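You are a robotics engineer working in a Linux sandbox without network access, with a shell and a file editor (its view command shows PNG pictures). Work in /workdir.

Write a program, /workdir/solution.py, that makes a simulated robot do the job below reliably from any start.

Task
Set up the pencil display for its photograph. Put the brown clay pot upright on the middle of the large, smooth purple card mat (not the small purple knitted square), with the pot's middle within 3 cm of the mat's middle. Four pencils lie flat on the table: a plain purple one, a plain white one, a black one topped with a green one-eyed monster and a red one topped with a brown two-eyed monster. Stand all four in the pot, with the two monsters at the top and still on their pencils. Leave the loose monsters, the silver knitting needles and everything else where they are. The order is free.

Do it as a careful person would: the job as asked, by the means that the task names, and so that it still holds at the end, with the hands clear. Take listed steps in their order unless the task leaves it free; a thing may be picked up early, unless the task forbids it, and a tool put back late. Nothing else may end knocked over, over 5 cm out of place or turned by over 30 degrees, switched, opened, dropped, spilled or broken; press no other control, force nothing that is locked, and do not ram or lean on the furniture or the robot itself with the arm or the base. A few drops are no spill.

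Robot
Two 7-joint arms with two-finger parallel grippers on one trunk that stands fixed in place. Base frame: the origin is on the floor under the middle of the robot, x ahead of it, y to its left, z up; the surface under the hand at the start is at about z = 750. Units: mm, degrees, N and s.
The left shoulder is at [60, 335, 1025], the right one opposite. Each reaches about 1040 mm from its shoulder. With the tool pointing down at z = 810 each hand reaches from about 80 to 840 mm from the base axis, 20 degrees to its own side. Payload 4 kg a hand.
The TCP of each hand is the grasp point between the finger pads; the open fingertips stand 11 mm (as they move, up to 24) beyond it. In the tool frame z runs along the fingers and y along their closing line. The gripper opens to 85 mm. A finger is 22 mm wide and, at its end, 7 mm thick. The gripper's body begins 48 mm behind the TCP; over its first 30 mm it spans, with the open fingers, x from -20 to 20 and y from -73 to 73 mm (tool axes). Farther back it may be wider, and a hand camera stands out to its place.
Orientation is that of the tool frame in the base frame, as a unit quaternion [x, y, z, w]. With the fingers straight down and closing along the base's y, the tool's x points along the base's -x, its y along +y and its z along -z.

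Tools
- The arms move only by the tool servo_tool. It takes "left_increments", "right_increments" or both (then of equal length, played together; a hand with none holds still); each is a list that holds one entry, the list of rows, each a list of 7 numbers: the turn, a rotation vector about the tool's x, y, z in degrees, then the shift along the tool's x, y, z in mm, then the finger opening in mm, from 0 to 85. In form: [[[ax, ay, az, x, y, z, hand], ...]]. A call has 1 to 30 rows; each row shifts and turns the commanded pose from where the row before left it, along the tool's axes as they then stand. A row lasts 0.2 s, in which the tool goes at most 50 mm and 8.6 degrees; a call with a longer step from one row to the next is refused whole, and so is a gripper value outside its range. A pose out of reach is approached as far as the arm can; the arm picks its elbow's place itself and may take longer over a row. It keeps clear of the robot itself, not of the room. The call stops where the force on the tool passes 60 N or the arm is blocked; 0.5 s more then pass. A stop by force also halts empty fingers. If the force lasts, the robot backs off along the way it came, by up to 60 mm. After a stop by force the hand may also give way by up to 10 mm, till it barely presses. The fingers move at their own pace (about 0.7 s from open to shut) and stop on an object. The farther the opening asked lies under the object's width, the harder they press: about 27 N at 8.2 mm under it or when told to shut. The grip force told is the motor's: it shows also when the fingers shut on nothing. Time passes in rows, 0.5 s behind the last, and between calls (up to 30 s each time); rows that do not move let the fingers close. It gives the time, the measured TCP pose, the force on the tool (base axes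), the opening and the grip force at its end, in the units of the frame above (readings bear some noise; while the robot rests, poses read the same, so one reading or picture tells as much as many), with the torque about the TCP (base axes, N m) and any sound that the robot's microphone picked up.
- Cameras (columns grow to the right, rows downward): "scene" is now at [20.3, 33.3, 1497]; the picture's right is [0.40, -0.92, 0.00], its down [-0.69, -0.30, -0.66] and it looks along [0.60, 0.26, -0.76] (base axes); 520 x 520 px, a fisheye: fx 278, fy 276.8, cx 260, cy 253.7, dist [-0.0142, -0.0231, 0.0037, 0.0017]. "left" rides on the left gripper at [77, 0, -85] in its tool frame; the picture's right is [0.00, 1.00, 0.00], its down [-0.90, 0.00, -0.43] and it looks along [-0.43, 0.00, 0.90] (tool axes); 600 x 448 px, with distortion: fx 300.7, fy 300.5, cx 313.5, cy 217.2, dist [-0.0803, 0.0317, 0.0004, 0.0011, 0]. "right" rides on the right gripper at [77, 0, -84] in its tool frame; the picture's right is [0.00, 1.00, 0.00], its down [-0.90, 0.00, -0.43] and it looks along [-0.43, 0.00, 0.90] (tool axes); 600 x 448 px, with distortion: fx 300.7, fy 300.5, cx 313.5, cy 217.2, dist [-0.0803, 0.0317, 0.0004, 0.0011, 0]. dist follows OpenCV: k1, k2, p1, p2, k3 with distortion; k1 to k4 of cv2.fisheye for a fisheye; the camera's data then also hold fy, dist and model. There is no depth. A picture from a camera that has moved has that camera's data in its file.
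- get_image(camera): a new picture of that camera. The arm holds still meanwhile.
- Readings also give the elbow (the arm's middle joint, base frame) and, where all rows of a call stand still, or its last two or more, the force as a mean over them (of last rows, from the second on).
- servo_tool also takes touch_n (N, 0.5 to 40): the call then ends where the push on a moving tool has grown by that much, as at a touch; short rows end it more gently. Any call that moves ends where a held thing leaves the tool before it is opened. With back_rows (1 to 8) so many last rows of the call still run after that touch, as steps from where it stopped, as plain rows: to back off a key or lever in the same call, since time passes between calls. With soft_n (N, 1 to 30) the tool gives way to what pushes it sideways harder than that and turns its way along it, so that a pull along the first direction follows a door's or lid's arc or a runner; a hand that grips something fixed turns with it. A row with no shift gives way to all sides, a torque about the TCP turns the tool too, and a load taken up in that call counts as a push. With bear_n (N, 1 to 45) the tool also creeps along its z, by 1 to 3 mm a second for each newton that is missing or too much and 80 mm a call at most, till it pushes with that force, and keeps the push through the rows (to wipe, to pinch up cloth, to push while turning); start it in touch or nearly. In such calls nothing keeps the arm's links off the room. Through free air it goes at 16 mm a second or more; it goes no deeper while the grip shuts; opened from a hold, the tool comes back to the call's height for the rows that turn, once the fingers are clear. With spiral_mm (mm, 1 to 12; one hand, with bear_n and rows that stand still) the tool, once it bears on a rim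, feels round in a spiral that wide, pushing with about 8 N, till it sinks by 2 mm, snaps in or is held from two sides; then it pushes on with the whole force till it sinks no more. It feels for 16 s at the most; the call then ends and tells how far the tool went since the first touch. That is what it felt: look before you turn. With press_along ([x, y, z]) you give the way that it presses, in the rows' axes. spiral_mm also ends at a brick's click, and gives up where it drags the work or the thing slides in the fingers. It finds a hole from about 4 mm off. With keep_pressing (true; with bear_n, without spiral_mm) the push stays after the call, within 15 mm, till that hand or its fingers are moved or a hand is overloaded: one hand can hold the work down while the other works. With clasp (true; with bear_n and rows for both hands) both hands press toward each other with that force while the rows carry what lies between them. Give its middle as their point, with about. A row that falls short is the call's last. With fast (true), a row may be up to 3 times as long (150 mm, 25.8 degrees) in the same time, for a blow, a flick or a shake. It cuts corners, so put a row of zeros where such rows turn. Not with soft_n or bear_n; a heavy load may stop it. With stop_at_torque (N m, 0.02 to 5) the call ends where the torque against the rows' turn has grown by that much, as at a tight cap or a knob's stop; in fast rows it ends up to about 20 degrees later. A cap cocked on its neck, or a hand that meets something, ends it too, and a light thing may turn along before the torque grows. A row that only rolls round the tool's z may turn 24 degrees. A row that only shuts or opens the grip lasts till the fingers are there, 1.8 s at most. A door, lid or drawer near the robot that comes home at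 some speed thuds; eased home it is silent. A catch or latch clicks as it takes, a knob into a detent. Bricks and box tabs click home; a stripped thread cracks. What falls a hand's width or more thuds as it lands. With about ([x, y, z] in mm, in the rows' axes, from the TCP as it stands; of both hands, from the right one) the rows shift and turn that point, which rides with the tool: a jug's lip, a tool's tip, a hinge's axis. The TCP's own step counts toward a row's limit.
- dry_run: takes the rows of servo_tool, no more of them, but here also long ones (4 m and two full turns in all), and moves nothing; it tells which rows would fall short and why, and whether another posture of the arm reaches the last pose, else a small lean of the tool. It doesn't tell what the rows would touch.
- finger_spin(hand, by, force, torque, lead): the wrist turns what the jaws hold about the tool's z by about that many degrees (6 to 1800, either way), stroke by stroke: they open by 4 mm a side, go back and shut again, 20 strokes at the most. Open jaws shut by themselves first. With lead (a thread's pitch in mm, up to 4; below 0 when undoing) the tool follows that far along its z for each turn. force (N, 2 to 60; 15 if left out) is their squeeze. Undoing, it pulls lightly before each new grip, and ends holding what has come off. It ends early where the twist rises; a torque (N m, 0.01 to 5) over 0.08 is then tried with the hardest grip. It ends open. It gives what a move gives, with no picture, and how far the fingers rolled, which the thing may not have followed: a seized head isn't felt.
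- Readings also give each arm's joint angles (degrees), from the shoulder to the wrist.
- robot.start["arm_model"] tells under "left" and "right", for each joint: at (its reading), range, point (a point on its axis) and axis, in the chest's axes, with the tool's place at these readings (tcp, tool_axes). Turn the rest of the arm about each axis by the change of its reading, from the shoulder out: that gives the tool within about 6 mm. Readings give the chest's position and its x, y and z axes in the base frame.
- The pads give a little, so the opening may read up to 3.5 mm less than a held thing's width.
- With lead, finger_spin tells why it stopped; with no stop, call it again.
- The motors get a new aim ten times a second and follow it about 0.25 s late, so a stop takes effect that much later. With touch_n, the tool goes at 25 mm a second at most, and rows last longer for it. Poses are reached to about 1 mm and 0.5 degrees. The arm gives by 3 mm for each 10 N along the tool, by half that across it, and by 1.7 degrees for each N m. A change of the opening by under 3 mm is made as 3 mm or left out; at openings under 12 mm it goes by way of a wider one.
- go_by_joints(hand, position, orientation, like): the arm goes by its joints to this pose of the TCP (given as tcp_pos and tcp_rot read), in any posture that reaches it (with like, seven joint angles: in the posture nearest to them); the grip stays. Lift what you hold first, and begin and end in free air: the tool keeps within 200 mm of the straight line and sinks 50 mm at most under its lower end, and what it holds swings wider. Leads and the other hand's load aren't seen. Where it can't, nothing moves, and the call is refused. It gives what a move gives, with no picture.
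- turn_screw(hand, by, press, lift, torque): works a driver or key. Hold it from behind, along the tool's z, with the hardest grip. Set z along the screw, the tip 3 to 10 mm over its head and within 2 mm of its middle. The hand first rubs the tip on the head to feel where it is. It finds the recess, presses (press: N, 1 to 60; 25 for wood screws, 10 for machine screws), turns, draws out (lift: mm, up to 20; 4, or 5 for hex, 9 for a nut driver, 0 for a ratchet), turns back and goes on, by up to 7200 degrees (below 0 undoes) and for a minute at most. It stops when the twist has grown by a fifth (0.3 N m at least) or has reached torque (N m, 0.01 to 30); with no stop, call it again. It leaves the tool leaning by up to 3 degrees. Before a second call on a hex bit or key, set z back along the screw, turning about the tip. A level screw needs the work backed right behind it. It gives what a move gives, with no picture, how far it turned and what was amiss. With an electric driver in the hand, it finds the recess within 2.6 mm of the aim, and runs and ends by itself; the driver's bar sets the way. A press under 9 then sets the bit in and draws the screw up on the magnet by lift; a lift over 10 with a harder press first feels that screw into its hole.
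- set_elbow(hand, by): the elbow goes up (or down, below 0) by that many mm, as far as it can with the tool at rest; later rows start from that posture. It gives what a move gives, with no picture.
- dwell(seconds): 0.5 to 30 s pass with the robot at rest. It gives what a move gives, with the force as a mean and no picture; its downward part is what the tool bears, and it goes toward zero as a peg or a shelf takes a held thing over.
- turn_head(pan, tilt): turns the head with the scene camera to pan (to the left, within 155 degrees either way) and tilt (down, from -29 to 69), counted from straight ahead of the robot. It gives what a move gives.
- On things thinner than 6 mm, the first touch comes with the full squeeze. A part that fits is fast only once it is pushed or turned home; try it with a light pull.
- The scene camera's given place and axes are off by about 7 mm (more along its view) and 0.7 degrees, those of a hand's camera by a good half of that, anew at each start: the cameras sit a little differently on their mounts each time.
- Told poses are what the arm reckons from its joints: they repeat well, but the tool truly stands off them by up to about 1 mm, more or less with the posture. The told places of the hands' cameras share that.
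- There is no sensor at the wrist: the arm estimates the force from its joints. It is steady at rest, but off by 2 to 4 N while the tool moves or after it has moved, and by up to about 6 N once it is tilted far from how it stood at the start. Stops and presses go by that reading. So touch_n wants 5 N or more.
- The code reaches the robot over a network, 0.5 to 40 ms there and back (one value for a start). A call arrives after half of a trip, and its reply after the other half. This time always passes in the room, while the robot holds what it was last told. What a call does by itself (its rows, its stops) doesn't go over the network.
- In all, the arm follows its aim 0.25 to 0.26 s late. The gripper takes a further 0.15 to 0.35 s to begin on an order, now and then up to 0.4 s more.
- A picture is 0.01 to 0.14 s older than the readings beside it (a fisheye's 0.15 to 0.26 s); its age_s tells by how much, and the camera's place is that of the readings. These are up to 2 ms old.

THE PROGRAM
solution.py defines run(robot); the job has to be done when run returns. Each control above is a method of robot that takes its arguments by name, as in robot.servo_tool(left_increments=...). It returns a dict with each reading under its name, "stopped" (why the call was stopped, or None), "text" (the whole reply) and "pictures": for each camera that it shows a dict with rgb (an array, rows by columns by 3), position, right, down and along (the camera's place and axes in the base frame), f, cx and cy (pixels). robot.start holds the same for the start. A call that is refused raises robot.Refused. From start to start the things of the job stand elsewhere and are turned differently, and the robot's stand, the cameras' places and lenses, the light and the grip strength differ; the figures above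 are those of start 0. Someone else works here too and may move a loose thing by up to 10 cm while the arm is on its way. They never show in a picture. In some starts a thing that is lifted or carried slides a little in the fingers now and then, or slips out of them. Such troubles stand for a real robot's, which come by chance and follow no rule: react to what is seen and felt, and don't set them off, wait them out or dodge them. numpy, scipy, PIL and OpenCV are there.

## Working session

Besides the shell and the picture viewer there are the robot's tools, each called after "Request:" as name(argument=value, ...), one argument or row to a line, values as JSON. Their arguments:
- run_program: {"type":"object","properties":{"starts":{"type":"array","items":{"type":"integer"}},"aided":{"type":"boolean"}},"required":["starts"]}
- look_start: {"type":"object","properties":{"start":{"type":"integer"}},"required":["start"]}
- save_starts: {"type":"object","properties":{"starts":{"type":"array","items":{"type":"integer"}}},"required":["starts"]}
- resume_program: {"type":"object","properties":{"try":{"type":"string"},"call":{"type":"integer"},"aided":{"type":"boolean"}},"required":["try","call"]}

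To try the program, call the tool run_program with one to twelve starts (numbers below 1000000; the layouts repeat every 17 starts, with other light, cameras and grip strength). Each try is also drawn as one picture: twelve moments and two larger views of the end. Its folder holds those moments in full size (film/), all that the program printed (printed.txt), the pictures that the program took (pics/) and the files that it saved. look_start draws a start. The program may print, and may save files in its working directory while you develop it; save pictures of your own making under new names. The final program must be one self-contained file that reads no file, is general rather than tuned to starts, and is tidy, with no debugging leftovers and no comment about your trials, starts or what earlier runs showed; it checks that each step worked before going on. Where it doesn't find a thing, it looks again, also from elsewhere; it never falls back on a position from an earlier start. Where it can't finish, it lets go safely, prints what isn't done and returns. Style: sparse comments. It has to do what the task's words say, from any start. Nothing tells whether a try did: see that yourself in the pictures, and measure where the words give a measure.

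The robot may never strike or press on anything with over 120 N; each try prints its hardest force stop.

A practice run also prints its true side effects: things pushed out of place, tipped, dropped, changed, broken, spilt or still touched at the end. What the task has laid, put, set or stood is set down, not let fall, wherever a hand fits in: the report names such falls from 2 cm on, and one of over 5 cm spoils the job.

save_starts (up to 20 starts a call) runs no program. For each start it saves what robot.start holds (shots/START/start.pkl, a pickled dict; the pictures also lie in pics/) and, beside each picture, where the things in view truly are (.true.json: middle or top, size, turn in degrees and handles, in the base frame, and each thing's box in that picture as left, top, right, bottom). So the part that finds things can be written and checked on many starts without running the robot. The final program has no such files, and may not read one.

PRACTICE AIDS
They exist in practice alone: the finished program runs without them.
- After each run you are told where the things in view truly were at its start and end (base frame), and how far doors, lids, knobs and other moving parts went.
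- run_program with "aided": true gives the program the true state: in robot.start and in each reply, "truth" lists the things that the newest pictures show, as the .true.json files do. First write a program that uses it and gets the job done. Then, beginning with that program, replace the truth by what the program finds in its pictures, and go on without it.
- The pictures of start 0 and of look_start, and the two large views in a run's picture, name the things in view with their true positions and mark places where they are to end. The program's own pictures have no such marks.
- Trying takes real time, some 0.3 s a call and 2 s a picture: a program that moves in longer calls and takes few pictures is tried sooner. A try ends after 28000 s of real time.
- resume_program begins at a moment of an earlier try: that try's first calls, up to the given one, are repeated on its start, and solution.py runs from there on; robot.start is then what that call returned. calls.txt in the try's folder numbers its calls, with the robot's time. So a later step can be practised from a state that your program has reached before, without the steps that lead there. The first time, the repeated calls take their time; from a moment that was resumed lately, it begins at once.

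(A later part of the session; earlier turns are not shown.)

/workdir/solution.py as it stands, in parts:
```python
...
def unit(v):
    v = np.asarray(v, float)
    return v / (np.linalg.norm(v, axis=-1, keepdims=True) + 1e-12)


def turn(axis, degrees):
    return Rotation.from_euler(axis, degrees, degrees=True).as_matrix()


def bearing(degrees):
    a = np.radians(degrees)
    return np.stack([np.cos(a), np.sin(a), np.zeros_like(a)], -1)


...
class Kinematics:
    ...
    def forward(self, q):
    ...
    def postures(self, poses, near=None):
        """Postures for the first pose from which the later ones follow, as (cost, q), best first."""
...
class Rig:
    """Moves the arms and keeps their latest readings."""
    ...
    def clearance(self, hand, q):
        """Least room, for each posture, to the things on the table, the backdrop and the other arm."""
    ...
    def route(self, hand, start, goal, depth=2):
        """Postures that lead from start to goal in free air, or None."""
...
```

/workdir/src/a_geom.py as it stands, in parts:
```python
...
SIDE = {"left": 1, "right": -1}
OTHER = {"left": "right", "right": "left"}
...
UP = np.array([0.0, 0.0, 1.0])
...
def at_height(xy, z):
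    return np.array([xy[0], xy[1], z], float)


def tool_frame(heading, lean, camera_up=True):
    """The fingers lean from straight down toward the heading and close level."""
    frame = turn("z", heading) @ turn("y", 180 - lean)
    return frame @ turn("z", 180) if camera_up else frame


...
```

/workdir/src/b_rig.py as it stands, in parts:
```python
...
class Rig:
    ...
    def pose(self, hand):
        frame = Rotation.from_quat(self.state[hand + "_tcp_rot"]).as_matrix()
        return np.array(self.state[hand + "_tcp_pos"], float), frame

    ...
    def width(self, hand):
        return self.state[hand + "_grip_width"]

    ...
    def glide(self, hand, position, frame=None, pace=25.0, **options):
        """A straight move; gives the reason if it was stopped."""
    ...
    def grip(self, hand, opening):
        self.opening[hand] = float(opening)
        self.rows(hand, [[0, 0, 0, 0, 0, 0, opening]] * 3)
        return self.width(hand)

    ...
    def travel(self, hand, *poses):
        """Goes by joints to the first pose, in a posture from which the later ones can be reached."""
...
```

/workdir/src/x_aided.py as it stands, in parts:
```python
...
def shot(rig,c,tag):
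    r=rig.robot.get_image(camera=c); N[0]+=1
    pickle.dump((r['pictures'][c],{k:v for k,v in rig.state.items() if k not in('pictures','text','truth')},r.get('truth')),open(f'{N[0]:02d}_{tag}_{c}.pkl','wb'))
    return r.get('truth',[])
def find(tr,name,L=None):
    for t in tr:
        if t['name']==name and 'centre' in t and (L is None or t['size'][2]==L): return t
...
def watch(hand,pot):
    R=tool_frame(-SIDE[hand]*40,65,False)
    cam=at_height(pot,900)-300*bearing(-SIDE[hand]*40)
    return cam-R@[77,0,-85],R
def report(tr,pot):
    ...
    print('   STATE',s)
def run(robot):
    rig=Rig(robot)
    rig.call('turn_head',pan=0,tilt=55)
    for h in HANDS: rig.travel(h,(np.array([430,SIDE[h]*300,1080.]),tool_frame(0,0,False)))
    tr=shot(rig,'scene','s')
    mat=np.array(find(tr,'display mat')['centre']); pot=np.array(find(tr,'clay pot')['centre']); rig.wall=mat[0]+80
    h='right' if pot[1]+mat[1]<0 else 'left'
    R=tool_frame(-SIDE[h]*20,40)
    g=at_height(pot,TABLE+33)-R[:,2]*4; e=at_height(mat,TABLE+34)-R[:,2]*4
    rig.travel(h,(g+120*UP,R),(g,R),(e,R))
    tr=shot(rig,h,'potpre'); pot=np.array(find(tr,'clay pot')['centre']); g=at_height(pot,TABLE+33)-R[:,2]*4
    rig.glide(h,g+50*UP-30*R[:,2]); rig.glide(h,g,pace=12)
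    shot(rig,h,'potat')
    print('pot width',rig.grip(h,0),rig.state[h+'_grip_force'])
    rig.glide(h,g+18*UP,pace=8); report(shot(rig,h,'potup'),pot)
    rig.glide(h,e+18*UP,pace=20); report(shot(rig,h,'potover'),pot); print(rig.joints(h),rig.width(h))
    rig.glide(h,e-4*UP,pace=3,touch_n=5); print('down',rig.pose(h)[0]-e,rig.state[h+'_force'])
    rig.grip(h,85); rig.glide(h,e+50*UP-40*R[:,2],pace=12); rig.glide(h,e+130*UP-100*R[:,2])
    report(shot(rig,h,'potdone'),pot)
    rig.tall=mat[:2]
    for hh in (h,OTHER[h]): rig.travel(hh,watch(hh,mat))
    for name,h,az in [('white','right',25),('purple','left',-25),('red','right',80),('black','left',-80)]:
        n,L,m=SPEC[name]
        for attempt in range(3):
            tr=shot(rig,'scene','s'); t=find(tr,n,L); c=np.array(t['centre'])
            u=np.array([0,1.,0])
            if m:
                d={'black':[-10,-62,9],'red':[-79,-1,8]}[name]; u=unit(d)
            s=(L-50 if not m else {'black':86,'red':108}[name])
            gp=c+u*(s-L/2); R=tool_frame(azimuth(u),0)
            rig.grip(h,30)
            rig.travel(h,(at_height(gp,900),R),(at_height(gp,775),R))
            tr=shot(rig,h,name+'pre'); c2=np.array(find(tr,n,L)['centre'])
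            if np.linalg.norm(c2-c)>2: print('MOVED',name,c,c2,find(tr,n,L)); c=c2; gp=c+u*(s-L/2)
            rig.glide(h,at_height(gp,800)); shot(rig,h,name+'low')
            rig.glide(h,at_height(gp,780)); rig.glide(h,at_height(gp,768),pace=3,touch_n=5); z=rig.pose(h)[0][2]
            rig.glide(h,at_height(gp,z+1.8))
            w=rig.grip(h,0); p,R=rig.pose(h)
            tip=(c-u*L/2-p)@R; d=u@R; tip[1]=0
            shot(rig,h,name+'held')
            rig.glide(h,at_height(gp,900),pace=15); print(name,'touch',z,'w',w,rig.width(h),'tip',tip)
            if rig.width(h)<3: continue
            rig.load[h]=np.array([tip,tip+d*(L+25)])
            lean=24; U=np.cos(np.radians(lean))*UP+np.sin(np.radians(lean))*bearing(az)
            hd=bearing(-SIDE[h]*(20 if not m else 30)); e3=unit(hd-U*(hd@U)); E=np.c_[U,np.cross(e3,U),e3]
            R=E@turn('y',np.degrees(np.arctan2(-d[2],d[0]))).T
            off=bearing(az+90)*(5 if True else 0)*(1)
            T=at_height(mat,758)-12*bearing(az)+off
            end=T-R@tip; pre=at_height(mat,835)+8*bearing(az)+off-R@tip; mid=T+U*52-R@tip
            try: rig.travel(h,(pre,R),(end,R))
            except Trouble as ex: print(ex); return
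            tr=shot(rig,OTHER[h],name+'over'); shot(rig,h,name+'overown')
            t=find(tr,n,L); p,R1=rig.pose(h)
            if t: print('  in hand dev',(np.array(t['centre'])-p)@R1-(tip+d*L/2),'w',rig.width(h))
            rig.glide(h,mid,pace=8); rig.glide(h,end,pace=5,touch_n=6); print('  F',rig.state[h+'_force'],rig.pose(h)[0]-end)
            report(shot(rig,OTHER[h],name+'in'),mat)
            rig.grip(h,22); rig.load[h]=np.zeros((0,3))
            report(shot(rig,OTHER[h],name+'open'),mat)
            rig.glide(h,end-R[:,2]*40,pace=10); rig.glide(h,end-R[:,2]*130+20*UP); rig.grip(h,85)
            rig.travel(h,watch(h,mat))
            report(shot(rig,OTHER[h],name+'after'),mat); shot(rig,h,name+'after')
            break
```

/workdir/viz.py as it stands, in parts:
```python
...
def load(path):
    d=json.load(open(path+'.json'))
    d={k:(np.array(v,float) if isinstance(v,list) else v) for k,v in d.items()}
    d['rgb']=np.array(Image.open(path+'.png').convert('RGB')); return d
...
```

View /tmp/a.png

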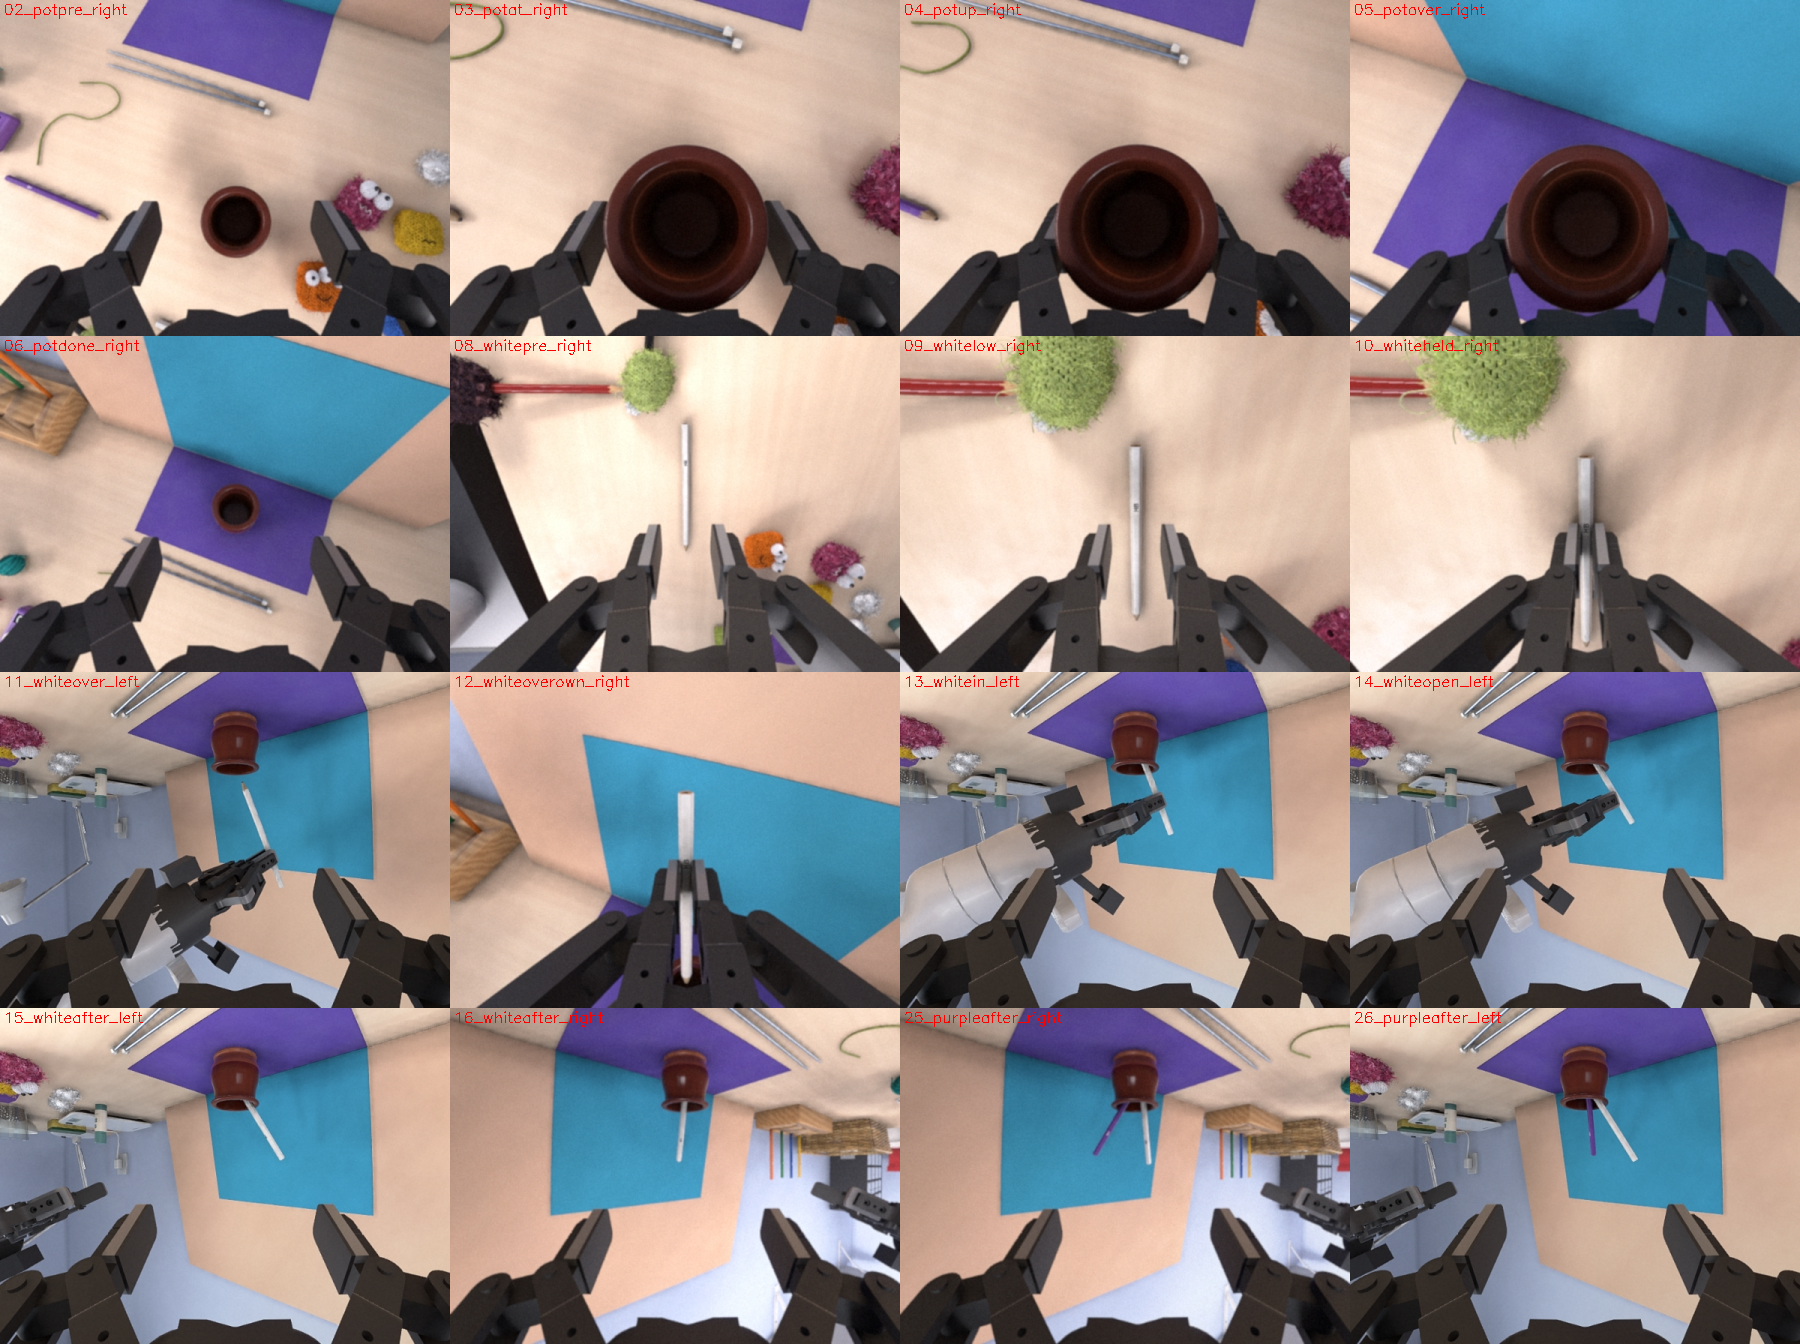

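```bash
cd /workdir; tail -3 runs/005_start0/calls.txt; python3 - <<'E'
import solution as S, pickle, numpy as np
st=pickle.load(open('shots/0/start.pkl','rb'))
class R: start=st
rig=S.Rig(R); rig.wall=916; rig.tall=np.array([836,0.])
l=pickle.load(open('runs/005_start0/30_redheld_right.pkl','rb'))[1]; rig.state.update(l)
a=rig.arms['right']; q0=np.array([16,30,-53,111,-150,-54,-83.])
U=np.cos(np.radians(24))*S.UP+np.sin(np.radians(24))*S.bearing(80); hd=S.bearing(30); e3=S.unit(hd-U*(hd@U)); R=np.c_[U,np.cross(e3,U),e3]@S.turn('y',6).T
pre=np.array([836,0,835.])+8*S.bearing(80)-R@[-108,0,24.7]
P=a.postures([(pre,R)],q0); print(P[:3])
q1=P[0][1]; Q=np.linspace(q0,q1,12); print(np.c_[a.forward(Q)[0],rig.clearance('right',Q)]); print(rig.route('right',q0,q1))
E
```

```text
87 148.0 s servo_tool
88 148.0 s get_image
89 150.3 s servo_tool
[(np.float64(8.06080401286885), array([ 10.4,  60.5, -33.2,  78.4, -27. , -31.9,  69.1])), (np.float64(8.081978604811251), array([ 10.5,  60.5, -33.1,  78.4, -27. , -31.8,  69. ])), (np.float64(8.82679917790842), array([ 12.3,  59.4, -29.2,  78.5, -25.8, -30.7,  64.7]))]
[[284.8 -27.9 898.7  64.6]
 [355.2 -14.3 894.2  58.7]
 [424.4  -2.6 894.   56.7]
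 [490.9   7.1 897.6  58.8]
 [553.6  14.9 904.1  47.2]
 [611.5  21.1 912.7  17.3]
 [663.9  26.2 922.1  -5.2]
 [710.3  30.6 931.2 -12.5]
 [750.3  34.7 938.6 -32.2]
 [784.   38.8 943.  -31.5]
 [811.6  42.8 943.4 -26.5]
 [833.5  46.5 938.8 -34.7]]
[array([  11.1,   40. ,  -47.1,   89.9, -100.9,  -46.1,    6.4]), array([ 10.4,  60.5, -33.2,  78.4, -27. , -31.9,  69.1])]
```

```bash
cd /workdir; python3 - <<'E'
s=open('src/x_aided.py').read()
s=s.replace("R=tool_frame(-SIDE[hand]*40,65,False)\n    cam=at_height(pot,900)-300*bearing(-SIDE[hand]*40)","R=tool_frame(-SIDE[hand]*42,58,False)\n    cam=at_height(pot,910)-360*bearing(-SIDE[hand]*42)")
s=s.replace("try: rig.travel(h,(pre,R),(end,R))\n            except Trouble as ex: print(ex); return",
"try: rig.travel(h,(pre-110*hd+25*UP,R),(pre,R),(end,R))\n            except Trouble as ex:\n                print(ex)\n                if rig.width(h)<3: rig.load[h]=np.zeros((0,3)); shot(rig,'scene','lost'); HELD.clear(); rig.grip(h,85); rig.travel(h,watch(h,mat)); break\n                return\n            rig.glide(h,pre+20*UP); rig.glide(h,pre)")
s=s.replace("rig.wall=mat[0]+80","rig.wall=mat[0]+95")
s=s.replace("def run(robot):\n    rig=Rig(robot)\n","""HELD={}
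LAST={}
class Rig2(Rig):
    def call(s,control,**a):
        r=Rig.call(s,control,**a); tr=r.get('truth',[])
        if HELD:
            t=find(tr,*HELD['k']); p,R=s.pose(HELD['h'])
            if t:
                l=(np.array(t['centre'])-p)@R
                if 'l' not in HELD: HELD['l']=l
                if np.linalg.norm(l-HELD['l'])>2.5: print('   SLIDE t%.1f'%s.state['time'],control,HELD['k'],l-HELD['l'],'tilt',t['tilt'],'at',t['centre'],'w',s.width(HELD['h'])); HELD['l']=l
        for t in tr:
            if 'size' in t and 'centre' in t:
                k=(t['name'],tuple(t['size']))
                if k in LAST and np.linalg.norm(np.array(t['centre'])-LAST[k])>15 and not HELD and ('pencil' in k[0] or 'pot' in k[0] or 'mat' in k[0]): print('   JUMP t%.1f'%s.state['time'],k,LAST[k],t['centre'],t['yaw'],t['tilt'])
                LAST[k]=np.array(t['centre'])
        return r
def run(robot):
    rig=Rig2(robot)
""")
s=s.replace("    rig.glide(h,g+18*UP,pace=8)","    HELD.update(k=('clay pot',),h=h)\n    rig.glide(h,g+18*UP,pace=8)")
s=s.replace("    rig.grip(h,85); rig.glide(h,e+50","    HELD.clear(); rig.grip(h,85); rig.glide(h,e+50")
s=s.replace("            rig.glide(h,at_height(gp,900),pace=15)","            HELD.clear(); HELD.update(k=(n,L),h=h)\n            rig.glide(h,at_height(gp,900),pace=15)")
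s=s.replace("            rig.grip(h,22);","            HELD.clear(); rig.grip(h,22);")
s=s.replace("shot(rig,h,name+'low')","pass").replace("report(shot(rig,OTHER[h],name+'open'),mat)","pass")
open('src/x_aided.py','w').write(s)
s=open('src/a_geom.py').read()
s=s.replace("+ 0.25 * np.abs(q[:, 2] + 35) \\","+ 0.25 * np.abs(q[:, 2] + 35) + 0.15 * np.maximum(0, np.abs(q[:, 4]) - 80) \\")
open('src/a_geom.py','w').write(s)
E
cat src/a_geom.py src/b_rig.py src/x_aided.py > solution.py; python3 -c "import solution"
```

```text
(no output)
```

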